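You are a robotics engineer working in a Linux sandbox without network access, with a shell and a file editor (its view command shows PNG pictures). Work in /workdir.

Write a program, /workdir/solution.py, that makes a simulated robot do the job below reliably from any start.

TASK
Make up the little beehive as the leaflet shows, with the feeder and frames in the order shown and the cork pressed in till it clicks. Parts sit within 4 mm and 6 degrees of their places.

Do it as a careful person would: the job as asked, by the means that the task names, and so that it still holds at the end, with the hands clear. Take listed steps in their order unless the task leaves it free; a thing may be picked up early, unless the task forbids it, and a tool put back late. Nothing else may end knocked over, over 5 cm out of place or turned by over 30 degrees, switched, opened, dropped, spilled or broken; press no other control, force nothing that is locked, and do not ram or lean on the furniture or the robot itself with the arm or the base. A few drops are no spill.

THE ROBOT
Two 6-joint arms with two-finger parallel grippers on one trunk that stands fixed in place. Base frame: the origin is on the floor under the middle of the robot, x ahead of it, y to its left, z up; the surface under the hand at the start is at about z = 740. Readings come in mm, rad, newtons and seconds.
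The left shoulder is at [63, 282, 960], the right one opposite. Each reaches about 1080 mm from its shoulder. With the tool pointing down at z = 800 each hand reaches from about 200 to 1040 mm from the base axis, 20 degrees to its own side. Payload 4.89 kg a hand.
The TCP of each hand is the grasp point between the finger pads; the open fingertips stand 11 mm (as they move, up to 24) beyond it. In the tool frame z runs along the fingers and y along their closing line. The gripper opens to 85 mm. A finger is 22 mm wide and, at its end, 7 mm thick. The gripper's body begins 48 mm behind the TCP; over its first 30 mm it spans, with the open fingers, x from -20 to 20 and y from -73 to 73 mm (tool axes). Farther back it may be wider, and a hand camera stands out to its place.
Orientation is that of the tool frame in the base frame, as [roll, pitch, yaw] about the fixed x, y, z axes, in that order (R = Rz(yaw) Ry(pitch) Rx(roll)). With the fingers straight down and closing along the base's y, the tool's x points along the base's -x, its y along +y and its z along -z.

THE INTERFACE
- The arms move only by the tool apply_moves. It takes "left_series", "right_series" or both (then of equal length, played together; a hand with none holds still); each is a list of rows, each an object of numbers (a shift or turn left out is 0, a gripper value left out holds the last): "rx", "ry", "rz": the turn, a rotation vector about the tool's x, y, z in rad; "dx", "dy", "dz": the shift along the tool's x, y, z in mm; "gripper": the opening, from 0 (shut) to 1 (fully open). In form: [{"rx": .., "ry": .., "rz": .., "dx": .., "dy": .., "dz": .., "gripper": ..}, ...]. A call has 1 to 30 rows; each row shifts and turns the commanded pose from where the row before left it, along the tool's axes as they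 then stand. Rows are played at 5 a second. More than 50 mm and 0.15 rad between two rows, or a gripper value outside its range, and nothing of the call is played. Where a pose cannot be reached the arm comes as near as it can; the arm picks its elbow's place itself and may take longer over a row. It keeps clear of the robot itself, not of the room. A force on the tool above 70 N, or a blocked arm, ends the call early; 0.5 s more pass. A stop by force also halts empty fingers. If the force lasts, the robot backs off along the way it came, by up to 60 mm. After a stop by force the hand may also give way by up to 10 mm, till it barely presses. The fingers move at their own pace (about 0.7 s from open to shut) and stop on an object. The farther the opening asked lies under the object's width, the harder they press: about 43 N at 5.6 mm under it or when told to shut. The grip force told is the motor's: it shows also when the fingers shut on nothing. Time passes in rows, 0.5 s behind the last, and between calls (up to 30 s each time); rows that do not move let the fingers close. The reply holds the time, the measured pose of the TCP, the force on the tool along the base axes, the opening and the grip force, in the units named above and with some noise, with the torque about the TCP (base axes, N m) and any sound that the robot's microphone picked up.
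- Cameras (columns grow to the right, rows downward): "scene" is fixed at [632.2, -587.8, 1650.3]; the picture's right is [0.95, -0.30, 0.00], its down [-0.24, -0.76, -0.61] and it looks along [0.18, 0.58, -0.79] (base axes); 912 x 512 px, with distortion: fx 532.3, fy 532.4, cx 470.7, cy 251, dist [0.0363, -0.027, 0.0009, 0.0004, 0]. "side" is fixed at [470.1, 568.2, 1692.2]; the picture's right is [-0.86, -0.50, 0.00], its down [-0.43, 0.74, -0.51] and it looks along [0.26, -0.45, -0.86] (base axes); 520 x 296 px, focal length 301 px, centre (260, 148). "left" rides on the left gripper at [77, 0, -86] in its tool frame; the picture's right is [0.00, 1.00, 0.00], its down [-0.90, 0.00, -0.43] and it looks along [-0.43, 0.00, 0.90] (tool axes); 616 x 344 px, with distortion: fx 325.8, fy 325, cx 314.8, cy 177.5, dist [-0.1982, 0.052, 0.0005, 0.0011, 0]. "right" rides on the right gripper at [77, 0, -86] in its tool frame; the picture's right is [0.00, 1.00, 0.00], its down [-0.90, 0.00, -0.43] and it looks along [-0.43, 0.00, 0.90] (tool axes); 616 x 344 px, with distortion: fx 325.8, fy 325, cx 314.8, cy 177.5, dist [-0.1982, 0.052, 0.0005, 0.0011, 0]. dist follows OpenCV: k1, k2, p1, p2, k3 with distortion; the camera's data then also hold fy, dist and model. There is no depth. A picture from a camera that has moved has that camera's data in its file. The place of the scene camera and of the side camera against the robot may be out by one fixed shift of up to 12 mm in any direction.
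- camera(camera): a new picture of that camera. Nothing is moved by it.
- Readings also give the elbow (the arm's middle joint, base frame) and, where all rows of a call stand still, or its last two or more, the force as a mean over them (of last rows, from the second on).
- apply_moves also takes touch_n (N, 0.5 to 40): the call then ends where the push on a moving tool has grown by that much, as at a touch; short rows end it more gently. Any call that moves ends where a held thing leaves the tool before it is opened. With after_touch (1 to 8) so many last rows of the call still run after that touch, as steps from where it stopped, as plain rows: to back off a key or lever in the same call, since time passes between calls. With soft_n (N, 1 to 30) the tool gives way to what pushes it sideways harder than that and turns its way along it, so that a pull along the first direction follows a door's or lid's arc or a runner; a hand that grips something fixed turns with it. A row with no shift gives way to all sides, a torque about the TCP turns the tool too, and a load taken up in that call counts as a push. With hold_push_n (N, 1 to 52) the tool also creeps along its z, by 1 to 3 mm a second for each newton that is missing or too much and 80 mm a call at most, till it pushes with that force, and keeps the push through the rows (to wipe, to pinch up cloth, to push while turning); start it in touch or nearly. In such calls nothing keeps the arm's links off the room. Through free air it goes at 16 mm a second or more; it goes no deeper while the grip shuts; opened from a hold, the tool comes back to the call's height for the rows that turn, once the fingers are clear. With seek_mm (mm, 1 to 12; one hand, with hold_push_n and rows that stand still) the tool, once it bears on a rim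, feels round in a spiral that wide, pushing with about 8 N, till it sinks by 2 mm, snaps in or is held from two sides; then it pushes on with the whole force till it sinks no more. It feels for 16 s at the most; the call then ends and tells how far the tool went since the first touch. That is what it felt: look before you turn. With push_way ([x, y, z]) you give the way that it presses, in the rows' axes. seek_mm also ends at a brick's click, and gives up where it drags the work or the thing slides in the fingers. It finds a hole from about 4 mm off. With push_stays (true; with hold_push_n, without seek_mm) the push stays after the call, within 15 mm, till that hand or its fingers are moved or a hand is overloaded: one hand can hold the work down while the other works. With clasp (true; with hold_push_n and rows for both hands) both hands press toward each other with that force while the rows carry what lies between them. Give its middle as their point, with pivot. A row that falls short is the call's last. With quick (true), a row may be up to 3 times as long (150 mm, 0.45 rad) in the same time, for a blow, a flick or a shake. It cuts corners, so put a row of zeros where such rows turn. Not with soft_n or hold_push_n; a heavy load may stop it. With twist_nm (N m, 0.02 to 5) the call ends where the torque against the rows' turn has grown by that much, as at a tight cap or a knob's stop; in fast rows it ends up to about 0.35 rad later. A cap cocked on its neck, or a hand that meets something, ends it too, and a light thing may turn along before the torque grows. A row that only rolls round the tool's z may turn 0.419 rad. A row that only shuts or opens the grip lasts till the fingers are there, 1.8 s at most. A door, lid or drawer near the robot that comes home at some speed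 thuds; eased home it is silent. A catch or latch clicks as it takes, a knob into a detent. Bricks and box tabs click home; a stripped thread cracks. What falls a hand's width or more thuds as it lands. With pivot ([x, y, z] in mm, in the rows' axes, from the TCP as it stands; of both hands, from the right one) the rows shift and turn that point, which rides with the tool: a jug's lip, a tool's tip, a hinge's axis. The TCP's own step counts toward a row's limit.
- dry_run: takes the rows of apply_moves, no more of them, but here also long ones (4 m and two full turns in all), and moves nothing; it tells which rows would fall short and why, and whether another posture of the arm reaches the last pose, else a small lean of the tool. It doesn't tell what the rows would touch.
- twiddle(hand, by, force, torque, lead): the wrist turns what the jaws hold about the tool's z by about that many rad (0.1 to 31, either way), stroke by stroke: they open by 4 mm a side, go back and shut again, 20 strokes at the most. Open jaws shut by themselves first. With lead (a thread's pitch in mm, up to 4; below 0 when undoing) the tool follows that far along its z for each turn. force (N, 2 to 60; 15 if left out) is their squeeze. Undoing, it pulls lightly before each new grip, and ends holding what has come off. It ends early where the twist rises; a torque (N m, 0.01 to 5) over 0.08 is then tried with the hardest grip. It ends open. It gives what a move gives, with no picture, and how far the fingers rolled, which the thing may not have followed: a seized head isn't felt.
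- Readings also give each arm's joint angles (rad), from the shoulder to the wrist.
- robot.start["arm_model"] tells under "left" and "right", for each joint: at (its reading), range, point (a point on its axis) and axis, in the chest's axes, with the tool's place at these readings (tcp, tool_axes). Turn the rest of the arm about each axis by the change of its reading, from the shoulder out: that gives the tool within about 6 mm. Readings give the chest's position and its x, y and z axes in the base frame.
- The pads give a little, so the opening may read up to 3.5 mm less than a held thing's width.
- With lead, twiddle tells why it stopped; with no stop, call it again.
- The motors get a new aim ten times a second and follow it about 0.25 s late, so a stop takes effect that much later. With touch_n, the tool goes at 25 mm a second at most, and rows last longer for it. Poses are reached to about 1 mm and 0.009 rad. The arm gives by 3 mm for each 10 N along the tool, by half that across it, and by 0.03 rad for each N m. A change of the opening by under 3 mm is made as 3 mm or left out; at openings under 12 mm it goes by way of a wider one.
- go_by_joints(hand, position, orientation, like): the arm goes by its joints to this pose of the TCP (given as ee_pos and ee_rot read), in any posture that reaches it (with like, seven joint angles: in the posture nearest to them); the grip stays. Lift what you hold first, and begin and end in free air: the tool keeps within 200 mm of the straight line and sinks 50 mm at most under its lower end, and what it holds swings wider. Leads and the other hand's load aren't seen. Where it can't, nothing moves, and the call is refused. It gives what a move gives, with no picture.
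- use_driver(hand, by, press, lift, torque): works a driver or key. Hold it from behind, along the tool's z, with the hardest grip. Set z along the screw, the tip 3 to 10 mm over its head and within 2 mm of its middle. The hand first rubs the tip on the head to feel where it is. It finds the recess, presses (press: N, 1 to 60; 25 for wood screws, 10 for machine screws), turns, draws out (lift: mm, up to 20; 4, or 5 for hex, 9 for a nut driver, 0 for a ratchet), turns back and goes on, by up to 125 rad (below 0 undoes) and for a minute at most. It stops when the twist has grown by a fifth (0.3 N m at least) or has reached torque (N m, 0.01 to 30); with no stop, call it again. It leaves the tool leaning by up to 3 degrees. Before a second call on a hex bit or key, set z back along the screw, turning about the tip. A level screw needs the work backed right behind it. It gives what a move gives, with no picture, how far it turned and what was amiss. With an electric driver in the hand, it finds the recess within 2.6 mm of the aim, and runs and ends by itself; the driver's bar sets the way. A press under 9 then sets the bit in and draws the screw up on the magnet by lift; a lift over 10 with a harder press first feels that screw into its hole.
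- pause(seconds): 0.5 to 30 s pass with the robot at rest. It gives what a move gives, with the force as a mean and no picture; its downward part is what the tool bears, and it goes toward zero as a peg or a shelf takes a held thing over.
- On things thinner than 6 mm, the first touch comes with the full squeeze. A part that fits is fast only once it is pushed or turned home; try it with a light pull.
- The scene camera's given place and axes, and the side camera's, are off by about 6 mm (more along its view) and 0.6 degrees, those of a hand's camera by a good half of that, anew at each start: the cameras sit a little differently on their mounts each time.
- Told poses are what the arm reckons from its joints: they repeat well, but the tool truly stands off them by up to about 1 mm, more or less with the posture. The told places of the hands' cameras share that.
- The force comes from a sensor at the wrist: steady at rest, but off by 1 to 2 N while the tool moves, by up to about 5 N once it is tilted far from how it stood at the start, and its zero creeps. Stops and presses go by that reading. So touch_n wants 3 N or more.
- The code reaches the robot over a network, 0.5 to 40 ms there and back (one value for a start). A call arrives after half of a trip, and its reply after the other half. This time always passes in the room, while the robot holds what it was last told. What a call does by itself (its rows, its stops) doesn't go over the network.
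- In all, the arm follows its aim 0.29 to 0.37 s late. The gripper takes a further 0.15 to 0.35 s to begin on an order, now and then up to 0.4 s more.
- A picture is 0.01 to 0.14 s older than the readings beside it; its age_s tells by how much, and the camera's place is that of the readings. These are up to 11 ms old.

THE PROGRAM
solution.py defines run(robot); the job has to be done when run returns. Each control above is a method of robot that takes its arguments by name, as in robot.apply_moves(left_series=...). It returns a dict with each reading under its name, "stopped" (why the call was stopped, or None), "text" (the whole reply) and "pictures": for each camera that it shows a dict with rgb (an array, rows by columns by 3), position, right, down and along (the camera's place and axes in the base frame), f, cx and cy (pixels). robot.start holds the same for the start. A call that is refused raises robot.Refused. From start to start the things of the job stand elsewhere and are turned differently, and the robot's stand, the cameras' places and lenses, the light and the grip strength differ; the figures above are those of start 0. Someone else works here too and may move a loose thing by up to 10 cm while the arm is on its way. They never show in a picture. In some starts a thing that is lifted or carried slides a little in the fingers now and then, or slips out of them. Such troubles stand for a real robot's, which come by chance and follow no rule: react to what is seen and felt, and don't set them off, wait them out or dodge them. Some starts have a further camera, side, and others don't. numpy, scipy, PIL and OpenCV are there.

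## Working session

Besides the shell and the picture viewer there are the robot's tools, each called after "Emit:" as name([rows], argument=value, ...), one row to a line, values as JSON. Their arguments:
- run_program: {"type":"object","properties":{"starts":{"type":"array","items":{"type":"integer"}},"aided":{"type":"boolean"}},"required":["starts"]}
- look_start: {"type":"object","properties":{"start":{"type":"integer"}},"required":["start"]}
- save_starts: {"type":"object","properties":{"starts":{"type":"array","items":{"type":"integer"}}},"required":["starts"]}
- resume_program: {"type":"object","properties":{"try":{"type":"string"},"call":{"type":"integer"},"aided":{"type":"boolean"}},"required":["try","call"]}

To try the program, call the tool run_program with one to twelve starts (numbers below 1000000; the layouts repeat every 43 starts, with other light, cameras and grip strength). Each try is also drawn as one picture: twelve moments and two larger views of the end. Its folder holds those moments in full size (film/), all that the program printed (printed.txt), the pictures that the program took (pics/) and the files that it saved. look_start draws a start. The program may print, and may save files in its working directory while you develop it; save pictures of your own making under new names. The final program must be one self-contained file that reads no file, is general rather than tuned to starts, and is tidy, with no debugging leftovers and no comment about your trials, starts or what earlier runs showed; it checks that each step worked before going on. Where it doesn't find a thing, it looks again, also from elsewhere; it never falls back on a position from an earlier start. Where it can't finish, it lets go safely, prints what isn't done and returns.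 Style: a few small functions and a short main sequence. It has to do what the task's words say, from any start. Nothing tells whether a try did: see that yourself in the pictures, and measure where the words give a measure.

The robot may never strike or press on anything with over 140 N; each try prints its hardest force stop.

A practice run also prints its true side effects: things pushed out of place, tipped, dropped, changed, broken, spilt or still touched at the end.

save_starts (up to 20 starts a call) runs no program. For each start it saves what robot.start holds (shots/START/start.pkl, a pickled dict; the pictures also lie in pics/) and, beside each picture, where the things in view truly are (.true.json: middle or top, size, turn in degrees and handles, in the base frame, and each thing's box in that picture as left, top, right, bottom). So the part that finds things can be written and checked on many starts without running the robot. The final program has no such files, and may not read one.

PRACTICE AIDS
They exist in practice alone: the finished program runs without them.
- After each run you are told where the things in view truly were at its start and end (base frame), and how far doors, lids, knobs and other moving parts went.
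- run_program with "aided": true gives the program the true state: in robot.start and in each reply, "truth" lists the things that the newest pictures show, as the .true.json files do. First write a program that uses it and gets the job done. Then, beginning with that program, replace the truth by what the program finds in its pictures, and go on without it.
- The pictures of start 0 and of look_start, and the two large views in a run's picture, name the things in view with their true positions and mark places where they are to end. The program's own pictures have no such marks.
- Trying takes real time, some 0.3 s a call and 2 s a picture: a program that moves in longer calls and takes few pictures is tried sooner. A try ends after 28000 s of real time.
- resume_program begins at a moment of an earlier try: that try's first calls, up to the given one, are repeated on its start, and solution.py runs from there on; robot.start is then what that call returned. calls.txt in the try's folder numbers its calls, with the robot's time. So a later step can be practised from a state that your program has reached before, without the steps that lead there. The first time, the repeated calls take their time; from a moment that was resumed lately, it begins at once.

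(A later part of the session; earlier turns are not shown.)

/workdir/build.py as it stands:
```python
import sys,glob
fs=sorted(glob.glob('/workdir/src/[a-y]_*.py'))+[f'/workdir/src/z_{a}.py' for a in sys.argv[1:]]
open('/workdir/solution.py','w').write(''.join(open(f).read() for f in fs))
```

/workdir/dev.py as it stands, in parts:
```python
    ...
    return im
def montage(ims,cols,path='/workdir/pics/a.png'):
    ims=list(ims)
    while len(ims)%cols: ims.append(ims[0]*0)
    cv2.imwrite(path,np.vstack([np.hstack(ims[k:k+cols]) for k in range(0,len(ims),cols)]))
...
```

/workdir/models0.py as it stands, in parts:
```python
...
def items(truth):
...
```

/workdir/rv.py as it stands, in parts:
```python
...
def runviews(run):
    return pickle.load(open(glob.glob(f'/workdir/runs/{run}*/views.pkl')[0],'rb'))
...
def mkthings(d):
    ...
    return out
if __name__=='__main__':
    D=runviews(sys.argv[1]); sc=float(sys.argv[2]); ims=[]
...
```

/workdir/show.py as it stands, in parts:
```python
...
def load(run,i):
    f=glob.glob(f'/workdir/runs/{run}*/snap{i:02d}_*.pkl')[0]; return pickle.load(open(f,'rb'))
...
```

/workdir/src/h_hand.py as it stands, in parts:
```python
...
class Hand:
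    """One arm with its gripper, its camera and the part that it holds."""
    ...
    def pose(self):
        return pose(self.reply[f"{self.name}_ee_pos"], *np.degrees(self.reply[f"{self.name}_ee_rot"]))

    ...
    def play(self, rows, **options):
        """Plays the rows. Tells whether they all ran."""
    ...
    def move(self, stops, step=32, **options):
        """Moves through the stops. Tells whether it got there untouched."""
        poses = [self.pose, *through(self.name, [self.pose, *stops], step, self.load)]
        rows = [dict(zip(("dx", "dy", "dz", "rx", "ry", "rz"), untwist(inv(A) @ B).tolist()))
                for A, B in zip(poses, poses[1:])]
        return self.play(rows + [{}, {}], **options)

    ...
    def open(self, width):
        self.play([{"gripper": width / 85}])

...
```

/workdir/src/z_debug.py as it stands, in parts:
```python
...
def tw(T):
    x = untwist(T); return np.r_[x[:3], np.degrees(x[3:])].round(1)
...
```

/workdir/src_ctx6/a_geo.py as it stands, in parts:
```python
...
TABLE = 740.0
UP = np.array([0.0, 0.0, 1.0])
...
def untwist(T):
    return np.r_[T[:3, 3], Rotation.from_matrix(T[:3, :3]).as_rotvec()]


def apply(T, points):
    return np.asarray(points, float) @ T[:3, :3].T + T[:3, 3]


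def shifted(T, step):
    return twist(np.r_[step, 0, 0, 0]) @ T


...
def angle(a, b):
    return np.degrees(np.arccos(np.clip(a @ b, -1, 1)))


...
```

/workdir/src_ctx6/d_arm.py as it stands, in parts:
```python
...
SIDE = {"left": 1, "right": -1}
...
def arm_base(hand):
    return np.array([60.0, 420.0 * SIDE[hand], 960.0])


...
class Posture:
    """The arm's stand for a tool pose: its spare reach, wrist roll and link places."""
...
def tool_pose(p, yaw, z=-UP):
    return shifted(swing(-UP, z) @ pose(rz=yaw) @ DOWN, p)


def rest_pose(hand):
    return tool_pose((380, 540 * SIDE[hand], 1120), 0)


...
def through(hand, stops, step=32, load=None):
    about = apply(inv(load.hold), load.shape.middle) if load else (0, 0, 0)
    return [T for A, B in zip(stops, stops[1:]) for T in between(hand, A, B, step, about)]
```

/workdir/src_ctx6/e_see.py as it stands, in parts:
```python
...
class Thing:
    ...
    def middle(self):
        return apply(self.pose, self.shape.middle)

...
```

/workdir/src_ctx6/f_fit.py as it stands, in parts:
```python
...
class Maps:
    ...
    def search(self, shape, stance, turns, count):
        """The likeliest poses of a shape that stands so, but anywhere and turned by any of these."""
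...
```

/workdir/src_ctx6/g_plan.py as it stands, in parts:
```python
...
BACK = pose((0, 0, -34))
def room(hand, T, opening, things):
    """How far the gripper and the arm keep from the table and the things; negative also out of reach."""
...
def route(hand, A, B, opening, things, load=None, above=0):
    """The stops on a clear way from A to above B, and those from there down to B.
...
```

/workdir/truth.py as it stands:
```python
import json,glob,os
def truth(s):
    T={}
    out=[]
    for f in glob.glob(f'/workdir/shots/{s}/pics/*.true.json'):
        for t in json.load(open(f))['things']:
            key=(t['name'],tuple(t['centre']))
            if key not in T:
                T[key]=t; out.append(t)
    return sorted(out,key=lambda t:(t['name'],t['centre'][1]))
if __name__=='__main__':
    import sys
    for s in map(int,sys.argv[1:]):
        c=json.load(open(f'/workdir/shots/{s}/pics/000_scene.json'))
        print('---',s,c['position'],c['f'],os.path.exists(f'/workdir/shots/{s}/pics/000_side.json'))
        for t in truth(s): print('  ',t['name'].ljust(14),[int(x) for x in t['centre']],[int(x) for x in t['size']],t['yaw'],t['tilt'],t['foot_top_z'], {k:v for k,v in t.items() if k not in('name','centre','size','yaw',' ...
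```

Emit:
run_program(starts=[56,80,66,69], aided=true)

```text
start 56: the program ran to its end; ended at 981 s after 437 calls; force stops 0; side effects: none; picture: runs/021_start56/film.png
truly, at the start (base frame, mm): hive floor middle [690.0, 63.0, 766.0], turned -110.0 degrees; entrance bar middle [905.0, 43.0, 748.0], turned 86.0 degrees; hive body middle [603.0, 352.0, 797.0], turned -92.0 degrees; frame feeder middle [934.0, 185.0, 787.0], turned 27.0 degrees; honey frame middle [842.0, 434.0, 800.0], turned -92.0 degrees; brood frame middle [844.0, 478.0, 800.0], turned -92.0 degrees; brood frame middle [837.0, 302.0, 800.0], turned -92.0 degrees; honey frame middle [840.0, 390.0, 800.0], turned -92.0 degrees; crown board middle [612.0, -230.0, 751.0], turned -90.0 degrees; hive roof middle [843.0, -276.0, 782.0], turned -92.0 degrees; cork stopper middle [958.0, 5.0, 753.0], turned 148.0 degrees; frame holder middle [840.0, 390.0, 793.0], turned -92.0 degrees
truly, at the end (base frame, mm): hive floor middle [690.0, 63.0, 766.0], turned -110.0 degrees; entrance bar middle [634.0, 84.0, 772.0], turned 69.0 degrees; hive body middle [705.0, 58.0, 837.0], turned -110.0 degrees; frame feeder middle [679.0, -14.0, 844.0], turned 70.0 degrees; honey frame middle [731.0, 129.0, 843.0], turned -110.0 degrees; brood frame middle [718.0, 94.0, 843.0], turned -110.0 degrees; brood frame middle [704.0, 58.0, 843.0], turned -110.0 degrees; honey frame middle [692.0, 22.0, 843.0], turned -110.0 degrees; crown board middle [707.0, 59.0, 906.0], turned 71.0 degrees; hive roof middle [707.0, 57.0, 929.0], turned 70.0 degrees; cork stopper middle [707.0, 59.0, 919.0], turned 165.0 degrees
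built 10 views 148 stucks 1 ['he cork had been moved']

start 80: the program ran to its end; ended at 996 s after 445 calls; force stops 0; side effects: none; picture: runs/021_start80/film.png
truly, at the start (base frame, mm): hive floor middle [711.0, -40.0, 766.0], turned -101.0 degrees; entrance bar middle [963.0, -77.0, 748.0], turned -91.0 degrees; hive body middle [668.0, 340.0, 797.0], turned 94.0 degrees; frame feeder middle [899.0, 244.0, 801.0], turned -85.0 degrees; honey frame middle [890.0, 332.0, 800.0], turned -85.0 degrees; brood frame middle [886.0, 375.0, 800.0], turned -85.0 degrees; brood frame middle [903.0, 200.0, 800.0], turned -85.0 degrees; honey frame middle [894.0, 288.0, 800.0], turned -85.0 degrees; crown board middle [663.0, -331.0, 751.0], turned -96.0 degrees; hive roof middle [912.0, -382.0, 782.0], turned -90.0 degrees; cork stopper middle [876.0, 25.0, 753.0], turned 144.0 degrees; frame holder middle [894.0, 288.0, 793.0], turned -85.0 degrees
truly, at the end (base frame, mm): hive floor middle [711.0, -40.0, 766.0], turned -101.0 degrees; entrance bar middle [653.0, -30.0, 772.0], turned -101.0 degrees; hive body middle [728.0, -43.0, 837.0], turned 79.0 degrees; frame feeder middle [714.0, -118.0, 844.0], turned -101.0 degrees; honey frame middle [721.0, -80.0, 843.0], turned -101.0 degrees; brood frame middle [728.0, -42.0, 843.0], turned -101.0 degrees; brood frame middle [735.0, -6.0, 843.0], turned -101.0 degrees; honey frame middle [742.0, 31.0, 843.0], turned -101.0 degrees; crown board middle [729.0, -44.0, 906.0], turned -101.0 degrees; hive roof middle [727.0, -42.0, 929.0], turned -101.0 degrees; cork stopper middle [729.0, -44.0, 919.0], turned -105.0 degrees
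built 10 views 139 stucks 0 []

start 66: the program ran to its end; ended at 1318 s after 513 calls; force stops 0; side effects: none; picture: runs/021_start66/film.png
truly, at the start (base frame, mm): hive floor middle [572.0, -90.0, 766.0], turned 179.0 degrees; entrance bar middle [754.0, -44.0, 748.0], turned -89.0 degrees; hive body middle [521.0, 235.0, 797.0], turned -93.0 degrees; frame feeder middle [819.0, -19.0, 751.0], turned -178.0 degrees; honey frame middle [723.0, 271.0, 800.0], turned -94.0 degrees; brood frame middle [726.0, 315.0, 800.0], turned -94.0 degrees; brood frame middle [714.0, 139.0, 800.0], turned -94.0 degrees; honey frame middle [720.0, 227.0, 800.0], turned -94.0 degrees; crown board middle [516.0, -338.0, 751.0], turned 88.0 degrees; hive roof middle [739.0, -401.0, 782.0], turned -96.0 degrees; cork stopper middle [800.0, -215.0, 753.0], turned -82.0 degrees; frame holder middle [720.0, 227.0, 793.0], turned -94.0 degrees
truly, at the end (base frame, mm): hive floor middle [560.0, -150.0, 766.0], turned -156.0 degrees; entrance bar middle [536.0, -97.0, 772.0], turned -157.0 degrees; hive body middle [567.0, -165.0, 837.0], turned -155.0 degrees; frame feeder middle [492.0, 52.0, 787.0], turned 153.0 degrees; honey frame middle [723.0, 271.0, 800.0], turned -94.0 degrees; brood frame middle [726.0, 315.0, 800.0], turned -94.0 degrees; brood frame middle [714.0, 139.0, 800.0], turned -94.0 degrees; honey frame middle [720.0, 227.0, 800.0], turned -94.0 degrees; crown board middle [530.0, -404.0, 751.0], turned 96.0 degrees; hive roof middle [739.0, -401.0, 782.0], turned -96.0 degrees; cork stopper middle [800.0, -215.0, 753.0], turned -82.0 degrees
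^^^^^^^
AssertionError: ABORT

built 2 views 211 stucks 12 ['not stay as it was put', 'wn board was not found', 'wn board was not found', 'wn board was not found', 'wn board was not found']

start 69: the program ran to its end; ended at 948 s after 434 calls; force stops 0; side effects: none; picture: runs/021_start69/film.png
truly, at the start (base frame, mm): hive floor middle [663.0, -4.0, 766.0], turned -93.0 degrees; entrance bar middle [844.0, 34.0, 748.0], turned -71.0 degrees; hive body middle [553.0, 332.0, 797.0], turned -91.0 degrees; frame feeder middle [754.0, 466.0, 794.0], turned -139.0 degrees; honey frame middle [775.0, 327.0, 800.0], turned -89.0 degrees; brood frame middle [774.0, 371.0, 800.0], turned -89.0 degrees; brood frame middle [778.0, 195.0, 800.0], turned -89.0 degrees; honey frame middle [776.0, 283.0, 800.0], turned -89.0 degrees; crown board middle [589.0, -297.0, 751.0], turned -93.0 degrees; hive roof middle [804.0, -335.0, 782.0], turned -95.0 degrees; cork stopper middle [822.0, -99.0, 753.0], turned -92.0 degrees; frame holder middle [776.0, 283.0, 793.0], turned -89.0 degrees
truly, at the end (base frame, mm): hive floor middle [663.0, -4.0, 766.0], turned -92.0 degrees; entrance bar middle [604.0, -2.0, 772.0], turned -92.0 degrees; hive body middle [679.0, -5.0, 837.0], turned -92.0 degrees; frame feeder middle [676.0, -81.0, 844.0], turned -92.0 degrees; honey frame middle [678.0, -43.0, 843.0], turned -92.0 degrees; brood frame middle [681.0, 32.0, 843.0], turned -92.0 degrees; brood frame middle [679.0, -5.0, 843.0], turned -92.0 degrees; honey frame middle [683.0, 71.0, 843.0], turned -93.0 degrees; crown board middle [680.0, -5.0, 906.0], turned -93.0 degrees; hive roof middle [680.0, -5.0, 929.0], turned 87.0 degrees; cork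 stopper middle [680.0, -5.0, 919.0], turned 143.0 degrees
built 10 views 144 stucks 1 ['nce bar had been moved']
```

```bash
cd /workdir; grep -vE "align|refind hive|spot" runs/021_start66/log.txt | sed -n 1,75p | cut -c1-190
```

```text
[0 0s 0r] SURVEY
[33 92s 158r] surveyed [('hive', 'err[-0.   0.3 -0. ] y0.4 t0.0/0'), ('holder', 'err[-0.1  0.4  0.5] y0.3 t0.0/0')] [array([-0.7,  0.5, -0.6,  0.2, -0.4,  0. ]), array([ 0.2, -3.7,  0.8,  0.
[35 103s 171r] PICK entrance bar right final  cost 3.0 lean 0 hold [-62.    0.   26.9   0.  180.    0. ] lift [ 0.  0. 40.]
[38 110s 180r]  refind entrance bar [12] 0.86 moved 0.4 err[-0.6  0.1  0. ] y0.4 t0.0/0
[40 115s 188r]  refind entrance bar [13] 0.83 moved 0.1 err[-0.6  0.2  0. ] y0.4 t0.0/0
[44 122s 198r]  load [14] 0.76 d [-0.1  0.7 -0.   0.  -0.  -0.2] err[-0.9  0.4 -0.1] y0.5 t0.0/0 w 14.0
[45 127s 207r]  site [573. -30. 772.] up [-0. -0.  1.]
[47 133s 219r]  post True [ 573.  164. 1106.]
[49 133s 221r]  load [15, 16] 0.82 d [ 0.1 -0.  -0.  -0.  -0.  -0.7] err[0.2 1.8 0.1] y1.1 t0.3/1 w 14.0
[52 136s 228r]  load [17, 18] 0.82 d [ 0.2 -0.1  0.   0.   0.   0.2] err[-0.1  1.3 -0.1] y0.5 t0.1/0 w 14.0
[56 143s 240r]   stop right row 13 : touch  [510.1, -29.6, 790.8] [-0.5, 1.0, 0.2] 14.0
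[56 143s 240r]  down [-0.2  0.4 -0.3 -0.  -0.   0.1]
[58 143s 242r]  load [19, 20] 0.85 d [ 0.1  0.   0.  -0.   0.   0.1] err[ 0.   1.3 -0.4] y0.4 t0.0/0 w 14.0
[65 161s 269r] VERIFY entrance bar True 0.81 [-1.1 -0.4 -0.   0.  -0.  -0.8] err[-0.7  0.  -0. ] y-0.4 t0.0/0
[65 161s 269r] ADDED entrance bar [  1.1 -75.8  24.    0.    0.  179.2]
[66 170s 280r] PICK body left final  cost 0.3 lean 0 hold [ -0.   75.  107.4   0.  180.    0. ] lift [ 0.  0. 24.]
[69 175s 288r]  refind body [23] 0.73 moved 0.5 err[-0.1  1.2  0.5] y0.5 t0.0/0
[71 182s 296r]  refind body [24] 0.68 moved 0.7 err[-0.7  0.8  0.5] y0.4 t0.0/0
[78 192s 314r]  load [25] 0.82 d [ 0.  -0.6  0.   0.   0.   0.2] err[-0.7  0.2  1. ] y0.1 t0.3/0 w 14.0
[80 199s 330r]  site [ 572. -107.  837.] up [ 0. -0.  1.]
[82 205s 342r]  post True [ 429. -270. 1131.]
[84 205s 344r]  load [26, 27] 0.78 d [ 0.1 -0.2  0.1 -0.1 -0.1  0.1] err[-0.8 -0.1  0.6] y-0.6 t0.5/0 w 14.0
[87 208s 352r]  load [28, 29] 0.79 d [ 0.  -0.   0.  -0.  -0.  -0.1] err[0.1 0.9 0.2] y-0.0 t0.4/0 w 14.0
[91 215s 369r]   stop left row 11 : touch  [572.7, -31.0, 888.1] [-0.3, -0.4, -1.9] 14.0
[91 215s 369r]  down [ 0.4 -0.5  0.8 -0.2 -0.1  0.1]
[93 215s 371r]  load [30, 31] 0.79 d [ 0.1  0.1  0.1 -0.1 -0.   0.1] err[-0.5  0.8  0.1] y0.3 t0.1/0 w 14.0
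[100 235s 402r] VERIFY body True 0.7 [-1.5  0.6 -0.  -0.  -0.  -0.2] err[-0.2  1.3  0.5] y-0.5 t0.0/0
[100 235s 402r] ADDED body [  1.5  -0.6  40.    0.   -0.  179.8]
[101 243s 415r] PICK feeder right aside rough cost 5.1 lean 0 hold [-16.9 -73.   -5.   69.3  69.3  69.3] lift [ 0.  0. 24.]
[104 250s 425r]  refind feeder [34] 0.69 moved 1.0 err[-0.6 -1.2  0. ] y30.8 t90.0/89
[106 257s 434r]  refind feeder [35] 0.6 moved 0.5 err[-0.2 -1.   0. ] y38.8 t90.0/89
[113 267s 450r]  load [36] 0.61 d [-1.5 -1.2  4.9  1.5  0.   0.4] err[-0.6 -1.9 -1.4] y3.2 t87.6/88 w 11.2
[116 288s 497r]  site [526. 127. 787.] up [0. 0. 1.]
[118 295s 513r]  post True [ 551.  328. 1115.]
[120 295s 514r]  load [37, 38] 0.56 d [ 2.9  1.6 -3.6 -0.8  0.6  0.3] err[-0.4  3.8  0.6] y0.9 t1.2/1 w 10.8
[125 305s 535r]   stop right row 11 : touch  [453.3, 105.8, 829.5] [2.3, 3.1, -1.2] 10.8
[125 305s 535r]  down [-0.8  0.6  1.5  0.4 -0.2  0.2]
[139 347s 596r]  inspect feeder [39, 40, 41] 0.16 err[34.3 75.2  0. ] y-33.0 t0.0/0 up [0. 0. 1.]
[139 347s 596r] STUCK the feeder did not stay as it was put score 0.16 in ['run', 'do_step', 'advance', 'carry_out']
[140 352s 603r] SURVEY
[157 378s 647r] HUNT crown board [ 516. -338.  751.] views from 50
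[176 443s 738r]  inspect crown board [56, 57, 58] 0 err[-10.4  12.  125.7] y80.4 t63.5/0 up [0.89 0.08 0.45]
[176 443s 738r] STUCK the crown board was not found score 0 in ['run', 'do_step', 'survey', 'hunt']
[177 449s 745r] SURVEY
[194 475s 787r] HUNT crown board [ 516. -338.  751.] views from 67
[207 510s 849r] STUCK the crown board was not found score 0 in ['run', 'do_step', 'survey', 'hunt']
[208 528s 872r] SURVEY
[225 554s 917r] HUNT crown board [ 516. -338.  751.] views from 81
[238 588s 976r] STUCK the crown board was not found score 0 in ['run', 'do_step', 'survey', 'hunt']
[239 606s 997r] SURVEY
[256 632s 1037r] HUNT crown board [ 516. -338.  751.] views from 95
[275 694s 1122r]  inspect crown board [101, 102, 103] 0.19 err[-14.7   4.  136.2] y81.2 t66.8/0 up [0.92 0.07 0.39]
[275 694s 1136r] STUCK the crown board was not found score 0 in ['run', 'do_step', 'survey', 'hunt']
[276 714s 1157r] SURVEY
[293 740s 1202r] HUNT crown board [ 516. -338.  751.] views from 112
[313 807s 1299r]  inspect crown board [118, 119, 120] 0.38 err[-21.5  33.4 107.7] y83.5 t132.1/0 up [ 0.74 -0.08 -0.67]
[320 841s 1357r]  inspect crown board [121, 122, 123] 0.19 err[ -6.9  42.2 128.3] y75.8 t57.8/0 up [0.84 0.12 0.53]
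[327 874s 1405r]  inspect crown board [124, 125, 126] 0.38 err[-22.   33.6 107.7] y85.2 t132.4/0 up [ 0.74 -0.06 -0.67]
[327 874s 1405r] STUCK the crown board was not found score 0.38 in ['run', 'do_step', 'survey', 'hunt']
[328 878s 1411r] SURVEY
[345 904s 1453r] HUNT crown board [ 516. -338.  751.] views from 135
[358 938s 1512r] STUCK the crown board was not found score 0 in ['run', 'do_step', 'survey', 'hunt']
[359 957s 1532r] SURVEY
[376 982s 1580r] HUNT crown board [ 516. -338.  751.] views from 149
[388 1013s 1629r] STUCK the crown board was not found score 0 in ['run', 'do_step', 'survey', 'hunt']
[390 1032s 1652r] SURVEY
[407 1058s 1695r] HUNT crown board [ 516. -338.  751.] views from 163
[420 1092s 1747r] STUCK the crown board was not found score 0 in ['run', 'do_step', 'survey', 'hunt']
[421 1108s 1759r] SURVEY
[438 1133s 1800r] HUNT crown board [ 516. -338.  751.] views from 177
[451 1166s 1854r] STUCK the crown board was not found score 0 in ['run', 'do_step', 'survey', 'hunt']
[452 1183s 1871r] SURVEY
[469 1208s 1913r] HUNT crown board [ 516. -338.  751.] views from 191
[481 1239s 1955r] STUCK the crown board was not found score 0 in ['run', 'do_step', 'survey', 'hunt']
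[483 1257s 1978r] SURVEY
```

View /workdir/runs/021_start66/film.png

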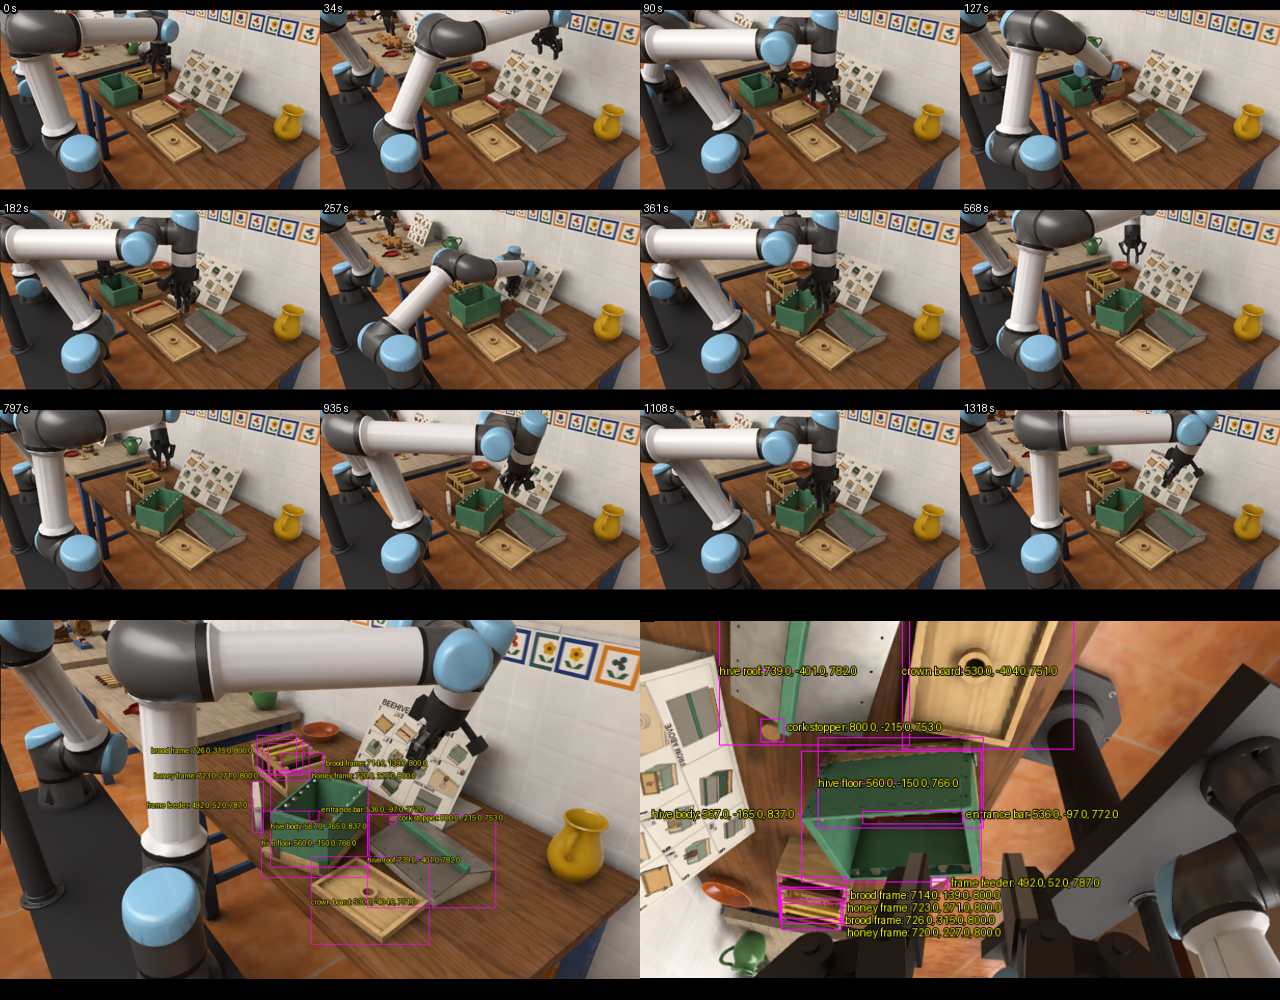

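```bash
cd /workdir && head -3 runs/021_start66/calls.txt | cut -c1-250; sed -n 114,141p runs/021_start66/calls.txt | cut -c1-170; cat > /tmp/t.py <<'E'
from rv import *
D=runviews('021_start66')
for n in range(36,44):
    d=D[n]; print(n,d['call'],d['hand'],tw(d['tool']),[(t['name'][-6:],np.round(t['centre']).tolist(),t['yaw']) for t in d['truth'] if t['name'] in('hive floor','frame feeder','crown board')])
E
cp /tmp/t.py t_.py; python t_.py
```

```text
1 2.8 s apply_moves
2 6.2 s apply_moves
3 8.7 s apply_moves
114 274.4 s apply_moves
115 281.0 s apply_moves
116 287.7 s apply_moves
117 289.1 s apply_moves
118 295.0 s apply_moves
119 295.0 s camera
120 295.0 s camera
121 297.5 s apply_moves
122 299.4 s apply_moves
123 300.7 s apply_moves
124 301.9 s apply_moves
125 304.7 s apply_moves
126 306.0 s apply_moves
127 307.1 s apply_moves
128 312.9 s apply_moves
129 314.5 s apply_moves
130 315.3 s apply_moves
131 322.0 s apply_moves
132 328.1 s apply_moves
133 332.9 s apply_moves
134 333.0 s camera
135 338.1 s apply_moves
136 338.1 s camera
137 342.0 s apply_moves
138 346.9 s apply_moves
139 346.9 s camera
140 352.2 s apply_moves
141 354.6 s apply_moves
36 113 right [862.8  -91.2  794.1  123.62 127.66   3.99] [(' floor', [572.0, -90.0, 766.0], 179.0), ('feeder', [819.0, -19.0, 773.0], -174.0), (' board', [516.0, -338.0, 751.0], 88.0)]
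37 119 right [424.1   68.2  864.4   86.31  23.38  23.79] [(' floor', [572.0, -90.0, 766.0], 179.0), ('feeder', [498.0, 87.0, 823.0], 120.0), (' board', [516.0, -338.0, 751.0], 88.0)]
38 120 left [ 550.7   327.5  1114.9   120.64  101.3   -32.05] [(' floor', [572.0, -90.0, 766.0], 179.0), ('feeder', [498.0, 87.0, 823.0], 120.0), (' board', [516.0, -338.0, 751.0], 88.0), (' floor', [572.0, -90.0, 766.0], 179.0), ('feeder', [498.0, 87.0, 823.0], 120.0), (' board', [516.0, -338.0, 751.0], 88.0)]
39 134 left [ 510.9   213.7  1000.5   104.25  124.08  -20.54] [(' floor', [560.0, -150.0, 766.0], -156.0), ('feeder', [492.0, 52.0, 787.0], 153.0), (' board', [530.0, -404.0, 751.0], 96.0)]
40 136 left [ 438.8   127.2  1000.2     0.13  157.6    -0.07] [(' floor', [560.0, -150.0, 766.0], -156.0), ('feeder', [492.0, 52.0, 787.0], 153.0), (' board', [530.0, -404.0, 751.0], 96.0)]
41 139 right [ 512.3    40.6  1001.2  -103.88  123.79   19.96] [(' floor', [560.0, -150.0, 766.0], -156.0), ('feeder', [492.0, 52.0, 787.0], 153.0), (' board', [530.0, -404.0, 751.0], 96.0)]
42 142 left [ 558.    417.3  1160.9    17.58 -171.34    1.06] [(' floor', [560.0, -150.0, 766.0], -156.0), ('feeder', [492.0, 52.0, 787.0], 153.0), (' board', [530.0, -404.0, 751.0], 96.0)]
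43 144 left [ 810.5   372.9  1144.1   -18.11  169.      1.55] [(' floor', [560.0, -150.0, 766.0], -156.0), ('feeder', [492.0, 52.0, 787.0], 153.0), (' board', [530.0, -404.0, 751.0], 96.0), (' floor', [560.0, -150.0, 766.0], -156.0), ('feeder', [492.0, 52.0, 787.0], 153.0), (' board', [530.0, -404.0, 751.0], 96.0)]
```

```bash
cd /workdir && cat > t_.py <<'E'
from rv import *
D=runviews('021_start66'); th=mkthings(D[39]); 
A=D[37]['tool'].copy(); A[:3,3]=[453.3,105.8,829.5]; A=A@BACK
print('z',A[:3,2].round(2),'x',A[:3,0].round(2),[(t.name,t.middle.round()) for t in th[:1]+[t for t in th if t.name=='feeder']])
way=route('right',A,rest_pose('right'),30,th)
print(way and [T[:3,3].round() for T in way[0]])
for T in [A]+through('right',[A]+way[0])[::3]:
    p=Posture('right',T); print(T[:3,3].round(),T[:3,2].round(2),'roll',round(p.roll),'bear',round(p.bearing),'spare',round(p.spare),p.fine,'room',round(room('right',T,30,th)),'z.across',round(T[:3,2]@np.array([-p.ahead[1],p.ahead[0],0]),2),'lowlink',p.links[:,2].min().round())
E
python t_.py; ls runs/021_start66 runs/021_start66/pics | head -20
```

```text
z [ 0.5  -0.86  0.02] x [ 0.86  0.5  -0.  ] [('hive', array([573., -90., 817.])), ('feeder', array([526., 127., 787.]))]
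[array([436., 135., 869.]), array([436., 135., 910.]), array([436., 135., 950.]), array([432., 129., 991.]), array([ 380., -540., 1120.])]
[436. 135. 829.] [ 0.5  -0.86  0.02] roll -88 bear 62 spare 17 True room 17 z.across -0.85 lowlink 822.0
[436. 135. 849.] [ 0.5  -0.86  0.02] roll -88 bear 62 spare 18 True room 17 z.across -0.85 lowlink 842.0
[436. 135. 910.] [ 0.5  -0.86  0.02] roll -88 bear 62 spare 17 True room 30 z.across -0.85 lowlink 903.0
[434. 132. 971.] [ 0.5  -0.86  0.02] roll -88 bear 62 spare 15 True room 30 z.across -0.85 lowlink 964.0
[431. 114. 994.] [ 0.5  -0.86  0.  ] roll -85 bear 62 spare 33 True room 30 z.across -0.85 lowlink 993.0
[429.  91. 998.] [ 0.5  -0.86 -0.04] roll -82 bear 61 spare 60 True room 30 z.across -0.86 lowlink 1005.0
[ 427.   65. 1003.] [ 0.5  -0.86 -0.08] roll -78 bear 60 spare 91 True room 30 z.across -0.86 lowlink 1018.0
[ 425.   35. 1009.] [ 0.5  -0.86 -0.14] roll -75 bear 59 spare 128 True room 30 z.across -0.87 lowlink 1034.0
[ 422.    1. 1015.] [ 0.49 -0.85 -0.21] roll -72 bear 57 spare 171 True room 30 z.across -0.87 lowlink 1053.0
[ 419.  -38. 1023.] [ 0.48 -0.83 -0.29] roll -70 bear 55 spare 220 True room 30 z.across -0.87 lowlink 1077.0
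[ 415.  -82. 1032.] [ 0.46 -0.79 -0.4 ] roll -69 bear 52 spare 273 True room 30 z.across -0.85 lowlink 1104.0
[ 412. -130. 1041.] [ 0.43 -0.74 -0.52] roll -68 bear 48 spare 325 True room 30 z.across -0.82 lowlink 1135.0
[ 408. -180. 1050.] [ 0.39 -0.66 -0.64] roll -66 bear 41 spare 370 True room 30 z.across -0.75 lowlink 1167.0
[ 404. -231. 1060.] [ 0.33 -0.57 -0.75] roll -64 bear 32 spare 404 True room 30 z.across -0.66 lowlink 1197.0
[ 400. -281. 1070.] [ 0.27 -0.47 -0.84] roll -62 bear 21 spare 425 True room 30 z.across -0.53 lowlink 1223.0
[ 396. -329. 1079.] [ 0.21 -0.37 -0.91] roll -60 bear 9 spare 433 True room 30 z.across -0.39 lowlink 1244.0
[ 393. -373. 1088.] [ 0.16 -0.27 -0.95] roll -58 bear -4 spare 430 True room 30 z.across -0.26 lowlink 1260.0
[ 390. -412. 1095.] [ 0.12 -0.2  -0.97] roll -56 bear -15 spare 421 True room 30 z.across -0.16 lowlink 1272.0
[ 387. -447. 1102.] [ 0.08 -0.14 -0.99] roll -54 bear -25 spare 409 True room 30 z.across -0.09 lowlink 1282.0
[ 385. -476. 1108.] [ 0.05 -0.09 -0.99] roll -52 bear -32 spare 395 True room 30 z.across -0.05 lowlink 1289.0
[ 383. -502. 1113.] [ 0.03 -0.05 -1.  ] roll -49 bear -37 spare 382 True room 30 z.across -0.02 lowlink 1294.0
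[ 381. -525. 1117.] [ 0.01 -0.02 -1.  ] roll -46 bear -41 spare 370 True room 30 z.across -0.01 lowlink 1299.0
runs/021_start66:
calls.txt
film
film.png
log.txt
pics
printed.txt
solution.py
views.pkl

runs/021_start66/pics:
000_left.json
000_left.png
000_right.json
000_right.png
000_scene.json
000_scene.png
000_side.json
000_side.png
008_left.json
```

```bash
cd /workdir && ls runs/021_start66/pics | grep -E "^1[23]" | tr '\n' ' '; ls runs/021_start66/film; cat > src/z_exp.py <<'E'


import pickle
def run(robot):
    np.set_printoptions(suppress=True, linewidth=200)
    h = Hand(robot, "right"); r = robot.start
    print(r["right_ee_pos"], r["right_ee_rot"], r["right_joint angles"], r["right_elbow"], r["left_ee_pos"], h.opening)
    A = h.pose
    stops = [shifted(A, (0, 0, k)) for k in (40, 81, 121)] + [shifted(A, (-4, -6, 162)), rest_pose("right")]
    poses = [A, *through("right", [A, *stops])]
    rows = [dict(zip(("dx", "dy", "dz", "rx", "ry", "rz"), untwist(inv(A) @ B).tolist())) for A, B in zip(poses, poses[1:])]
    print(len(rows), robot.dry_run(right_series=rows[:30])["text"][:900])
    for k in range(0, len(rows), 5):
        h.play(rows[k:k + 5]); r = h.reply; T = poses[min(k + 5, len(rows))]
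        print(k, T[:3, 3].round(), h.pose[:3, 3].round(), round(angle(T[:3, 2], h.pose[:3, 2])), np.round(r["right_joint angles"], 2), r["right_ft_force"], r["stopped"])
        if k == 10: print(r["text"][:600])
E
python build.py exp
```

```text
124_left.json 124_left.png 126_left.json 126_left.png 131_right.json 131_right.png 134_right.json 134_right.png 00_0s.png
01_34s.png
02_90s.png
03_127s.png
04_182s.png
05_257s.png
06_361s.png
07_568s.png
08_797s.png
09_935s.png
10_1108s.png
11_1318s.png
```

Emit:
resume_program(try="021_start66", call=130, aided=true)

```text
start 66: the program ran to its end; ended at 335 s after 14 calls; force stops 0; side effects: none; picture: runs/022_start66/film.png
truly, at the start (base frame, mm): hive floor middle [572.0, -90.0, 766.0], turned 179.0 degrees; entrance bar middle [754.0, -44.0, 748.0], turned -89.0 degrees; hive body middle [521.0, 235.0, 797.0], turned -93.0 degrees; frame feeder middle [819.0, -19.0, 751.0], turned -178.0 degrees; honey frame middle [723.0, 271.0, 800.0], turned -94.0 degrees; brood frame middle [726.0, 315.0, 800.0], turned -94.0 degrees; brood frame middle [714.0, 139.0, 800.0], turned -94.0 degrees; honey frame middle [720.0, 227.0, 800.0], turned -94.0 degrees; crown board middle [516.0, -338.0, 751.0], turned 88.0 degrees; hive roof middle [739.0, -401.0, 782.0], turned -96.0 degrees; cork stopper middle [800.0, -215.0, 753.0], turned -82.0 degrees; frame holder middle [720.0, 227.0, 793.0], turned -94.0 degrees
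truly, at the end (base frame, mm): hive floor middle [564.0, -194.0, 766.0], turned -140.0 degrees; entrance bar middle [526.0, -148.0, 772.0], turned -141.0 degrees; hive body middle [575.0, -206.0, 837.0], turned -139.0 degrees; frame feeder middle [556.0, 72.0, 751.0], turned 129.0 degrees; honey frame middle [723.0, 271.0, 800.0], turned -94.0 degrees; brood frame middle [726.0, 315.0, 800.0], turned -94.0 degrees; brood frame middle [714.0, 139.0, 800.0], turned -94.0 degrees; honey frame middle [720.0, 227.0, 800.0], turned -94.0 degrees; crown board middle [544.0, -464.0, 751.0], turned 92.0 degrees; hive roof middle [739.0, -401.0, 782.0], turned -96.0 degrees; cork stopper middle [800.0, -215.0, 753.0], turned -82.0 degrees
[449.8, 109.7, 833.1] [1.566, 0.009, 0.515] [1.049, 1.311, 0.0, 0.62, 0.349, 2.608, -1.571] [258.2, -59.9, 1070.1] [379.5, 540.2, 1119.8] 28.0
63 right hand would fall short: row 1, 2, 3, 4, 5, 6, 7, 8 (row 1: the arm would meet the robot's body; short by 20.0 mm and 0.0 rad; another posture of the arm reaches the last pose)
0 [450. 110. 934.] [450. 110. 833.] 0 [ 1.05  1.31  0.    0.62  0.35  2.61 -1.57] [3.4, 3.1, -2.9] None
5 [444.  90. 998.] [450. 110. 833.] 1 [ 1.05  1.31  0.    0.62  0.35  2.61 -1.57] [3.2, 3.2, -2.7] None
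10 [ 440.   51. 1005.] [446.  71. 844.] 1 [ 1.03  1.12  0.    0.94  0.62  2.62 -1.47] [3.0, 3.0, -3.9] None
t: 318.7
left_ee_pos: [379.6, 540.2, 1119.7]
left_ee_rot: [-3.14, 0.0, -3.14]
left_ft_force: [0.5, -0.4, -0.1]
left_torque: [0.05, 0.06, 0.02]
left_opening: 85.3
left_finger_force: 0.0
left_joint angles: [-0.764, -0.433, 0.0, 1.962, 1.531, 1.569, -0.763]
left_elbow: [-63.9, 292.0, 1346.0]
right_ee_pos: [446.5, 71.3, 843.8]
right_ee_rot: [1.635, -0.211, 0.494]
right_ft_force: [3.0, 3.0, -3.9]
right_torque: [-0.48, -0.18, -0.64]
right_opening: 28.0
right_finger_force: 0.6
right_joint angles: [1.026, 1.122, 0.0, 0.944, 0.62, 2.62, -1.468]
right_elbow: [253.0, -88.9, 1143.9]
right joints allow a t
15 [ 436.    3. 1015.] [442.  24. 855.] 2 [ 0.99  0.94  0.    1.24  0.92  2.63 -1.36] [2.8, 3.7, -2.3] None
20 [ 429.  -57. 1026.] [436. -34. 871.] 2 [ 0.94  0.72  0.    1.57  1.33  2.61 -1.3 ] [1.9, 5.3, -2.3] None
25 [ 422. -130. 1040.] [ 429. -106.  890.] 3 [ 0.84  0.48  0.    1.88  1.77  2.54 -1.23] [0.7, 5.0, -1.7] None
30 [ 414. -210. 1056.] [ 422. -186.  910.] 3 [ 0.67  0.22  0.    2.13  2.12  2.38 -1.14] [1.3, 3.3, -2.1] None
35 [ 405. -291. 1072.] [ 416. -266.  932.] 4 [ 0.41 -0.03  0.    2.3   2.26  2.16 -1.03] [1.1, 1.7, -0.7] None
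40 [ 398. -366. 1086.] [ 408. -340.  951.] 4 [ 0.1  -0.23  0.    2.36  2.21  1.95 -0.92] [0.6, 1.3, -1.1] None
45 [ 391. -429. 1098.] [ 403. -402.  967.] 5 [-0.18 -0.34  0.    2.35  2.1   1.79 -0.83] [0.5, 0.8, -0.5] None
50 [ 386. -479. 1108.] [ 399. -452.  980.] 5 [-0.39 -0.37  0.    2.31  2.    1.71 -0.75] [-0.2, 1.5, -0.7] None
55 [ 382. -519. 1116.] [ 395. -491.  989.] 4 [-0.54 -0.36  0.    2.26  1.92  1.66 -0.66] [1.1, 1.4, -0.5] None
60 [ 380. -540. 1120.] [ 393. -512.  996.] 5 [-0.61 -0.34  0.    2.23  1.87  1.65 -0.61] [0.5, 1.8, 0.0] None
```

```bash
cd /workdir; cat > src/z_exp.py <<'E'


import pickle
def run(robot):
    rng, out = np.random.default_rng(1), []
    hands = {n: Hand(robot, n) for n in SIDE}
    for h in hands.values(): h.move([h.rest])
    for k in range(900):
        name = "left" if k % 2 else "right"; h = hands[name]; A = h.pose
        while True:
            p = (rng.uniform(330, 1000), SIDE[name] * rng.uniform(-450, 600), rng.uniform(770, 1180))
            lean = rng.choice([rng.uniform(0, 30), rng.uniform(30, 95)])
            B = tool_pose(p, rng.uniform(-180, 180), apply(pose(ry=-lean, rz=rng.uniform(-180, 180)), -UP))
            if not Posture(name, B).fine or Posture(name, B).links[:, 2].min() < TABLE + 55: continue
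            if k % 3 and Posture(name, B).bearing * -SIDE[name] < 35: continue
            top = shifted(B, max(0, rng.uniform(950, 1100) - p[2]) * UP)
            poses = through(name, [A, top, B]); poses = poses[::-1][::len(poses) // 30 + 1][::-1]
            if all(Posture(name, T).fine for T in poses): break
        rows = [dict(zip(("dx", "dy", "dz", "rx", "ry", "rz"), untwist(inv(a) @ b).tolist())) for a, b in zip([A] + poses, poses)]
        try: r = robot.dry_run(**{f"{name}_series": rows})
        except robot.Refused as e: out.append((name, poses, "REFUSED " + str(e))); continue
        if k < 2: print({a: str(b)[:200] for a, b in r.items()})
        out.append((name, poses, r["text"]))
    pickle.dump(out, open("dry.pkl", "wb"))
    r = robot.apply_moves(right_series=[{}]); print(r["t"], list(r))
E
python build.py exp
```

```text
(no output)
```

Emit:
run_program(starts=[66], aided=true)

```text
start 66: the program ran to its end; ended at 43 s after 903 calls; force stops 0; side effects: none; picture: runs/023_start66/film.png
truly, at the start (base frame, mm): hive floor middle [572.0, -90.0, 766.0], turned 179.0 degrees; entrance bar middle [754.0, -44.0, 748.0], turned -89.0 degrees; hive body middle [521.0, 235.0, 797.0], turned -93.0 degrees; frame feeder middle [819.0, -19.0, 751.0], turned -178.0 degrees; honey frame middle [723.0, 271.0, 800.0], turned -94.0 degrees; brood frame middle [726.0, 315.0, 800.0], turned -94.0 degrees; brood frame middle [714.0, 139.0, 800.0], turned -94.0 degrees; honey frame middle [720.0, 227.0, 800.0], turned -94.0 degrees; crown board middle [516.0, -338.0, 751.0], turned 88.0 degrees; hive roof middle [739.0, -401.0, 782.0], turned -96.0 degrees; cork stopper middle [800.0, -215.0, 753.0], turned -82.0 degrees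; frame holder middle [720.0, 227.0, 793.0], turned -94.0 degrees
truly, at the end (base frame, mm): hive floor middle [572.0, -90.0, 766.0], turned 179.0 degrees; entrance bar middle [754.0, -44.0, 748.0], turned -89.0 degrees; hive body middle [521.0, 235.0, 797.0], turned -93.0 degrees; frame feeder middle [819.0, -19.0, 751.0], turned -178.0 degrees; honey frame middle [723.0, 271.0, 800.0], turned -94.0 degrees; brood frame middle [726.0, 315.0, 800.0], turned -94.0 degrees; brood frame middle [714.0, 139.0, 800.0], turned -94.0 degrees; honey frame middle [720.0, 227.0, 800.0], turned -94.0 degrees; crown board middle [516.0, -338.0, 751.0], turned 88.0 degrees; hive roof middle [739.0, -401.0, 782.0], turned -96.0 degrees; cork stopper middle [800.0, -215.0, 753.0], turned -82.0 degrees
{'stopped': 'None', 'text': 'every row is in reach', 'every row is in reach': '', 'truth': "[{'name': 'hive floor', 'centre': [572.0, -90.0, 766.0], 'size': [247.0, 210.0, 52.0], 'yaw': 179.0, 'tilt': 0, 'foot_top_z': [740.0, 792.0]}, {'name': 'entrance bar', 'centre': [754.0, -44.0, 748.0],", 'pictures': '{}'}
{'stopped': 'None', 'text': 'every row is in reach', 'every row is in reach': '', 'truth': "[{'name': 'hive floor', 'centre': [572.0, -90.0, 766.0], 'size': [247.0, 210.0, 52.0], 'yaw': 179.0, 'tilt': 0, 'foot_top_z': [740.0, 792.0]}, {'name': 'entrance bar', 'centre': [754.0, -44.0, 748.0],", 'pictures': '{}'}
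43.4 ['stopped', 'text', 't', 'left_ee_pos', 'left_ee_rot', 'left_ft_force', 'left_mean force', 'left_torque', 'left_opening', 'left_finger_force', 'left_joint angles', 'left_elbow', 'right_ee_pos', 'right_ee_rot', 'right_ft_force', 'right_mean force', 'right_torque', 'right_opening', 'right_finger_force', 'right_joint angles', 'right_elbow', "right joints allow a turn about the tool's z of", 'chest position', 'chest axes', 'truth', 'pictures']
```

```bash
cd /workdir && cat > t37.py <<'E'
from dev import *
import re,collections
out=pickle.load(open('runs/023_start66/dry.pkl','rb'))
print(collections.Counter(re.sub(r'[\d.]+(, )?','',t)[:150] for n,p,t in out).most_common(12))
ok=[];bad=[]
def feat(n,T):
    p=Posture(n,T); e=p.links[-1]; b=arm_base(n); hub=T[:3,3]-242*T[:3,2]; across=np.array([-p.ahead[1],p.ahead[0],0])
    return [p.bearing*-SIDE[n],np.degrees(np.arctan2(e[2]-b[2],(e-b)@p.ahead)),p.spare,hub[0],hub[1]*SIDE[n],hub[2],T[:3,2]@across,p.roll,T[:3,2]@p.ahead,T[2,2]]
for n,P,t in out:
    m=re.search(r'row (\d+): ([^;]*)',t)
    k=int(m.group(1))-1 if m else len(P)
    ok+=[(n,T) for T in P[:k]]
    if m: bad.append((n,P[k],m.group(2)))
if __name__=='__main__':
    import matplotlib; matplotlib.use('Agg'); import matplotlib.pyplot as plt
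    F=np.array([feat(*o) for o in ok]); fig,ax=plt.subplots(1,2,figsize=(14,6))
    ax[0].plot(F[:,0],F[:,1],'.',ms=1,c='0.6'); ax[1].plot(F[:,4],F[:,3],'.',ms=1,c='0.6')
    for r in set(b[2] for b in bad):
        B=np.array([feat(*b[:2]) for b in bad if b[2]==r]); ax[0].plot(B[:,0],B[:,1],'x',label=r); ax[1].plot(B[:,4],B[:,3],'x')
    ax[0].legend(fontsize=8); ax[0].set_xlabel('bearing across'); ax[0].set_ylabel('upper arm elevation'); ax[0].grid(); ax[1].grid(); ax[1].set_xlabel('hub y own side'); ax[1].set_ylabel('hub x'); plt.tight_layout(); plt.savefig('pics/a.png',dpi=90)
E
python t37.py
```

```text
[('every row is in reach', 866), ('left hand would fall short: row  (row : the arm would meet the other arm; short by  mm and  rad; no clear posture reaches the last pose from here; it ', 9), ('right hand would fall short: row  (row : the arm would meet the other arm; short by  mm and  rad; no clear posture reaches the last pose from here; it', 9), ("right hand would fall short: row  (row : the arm would meet the robot's body; short by  mm and  rad; no clear posture reaches the last pose from here;", 8), ("left hand would fall short: row  (row : the arm would meet the robot's body; short by  mm and  rad; no clear posture reaches the last pose from here; ", 5), ("right hand would fall short: row  (row : the arm would meet the robot's body; short by  mm and  rad; another posture of the arm reaches the last pose)", 1), ("left hand would fall short: row  (row : the arm would meet the robot's body; short by  mm and  rad; another posture of the arm reaches the last pose)", 1), ('left hand would fall short: row  (row : the arm would meet the other arm; short by  mm and  rad; another posture of the arm reaches the last pose)', 1)]Traceback (most recent call last):
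  File "/workdir/t37.py", line 15, in <module>
    import matplotlib; matplotlib.use('Agg'); import matplotlib.pyplot as plt
    ^^^^^^^^^^^^^^^^^
ModuleNotFoundError: No module named 'matplotlib'
```

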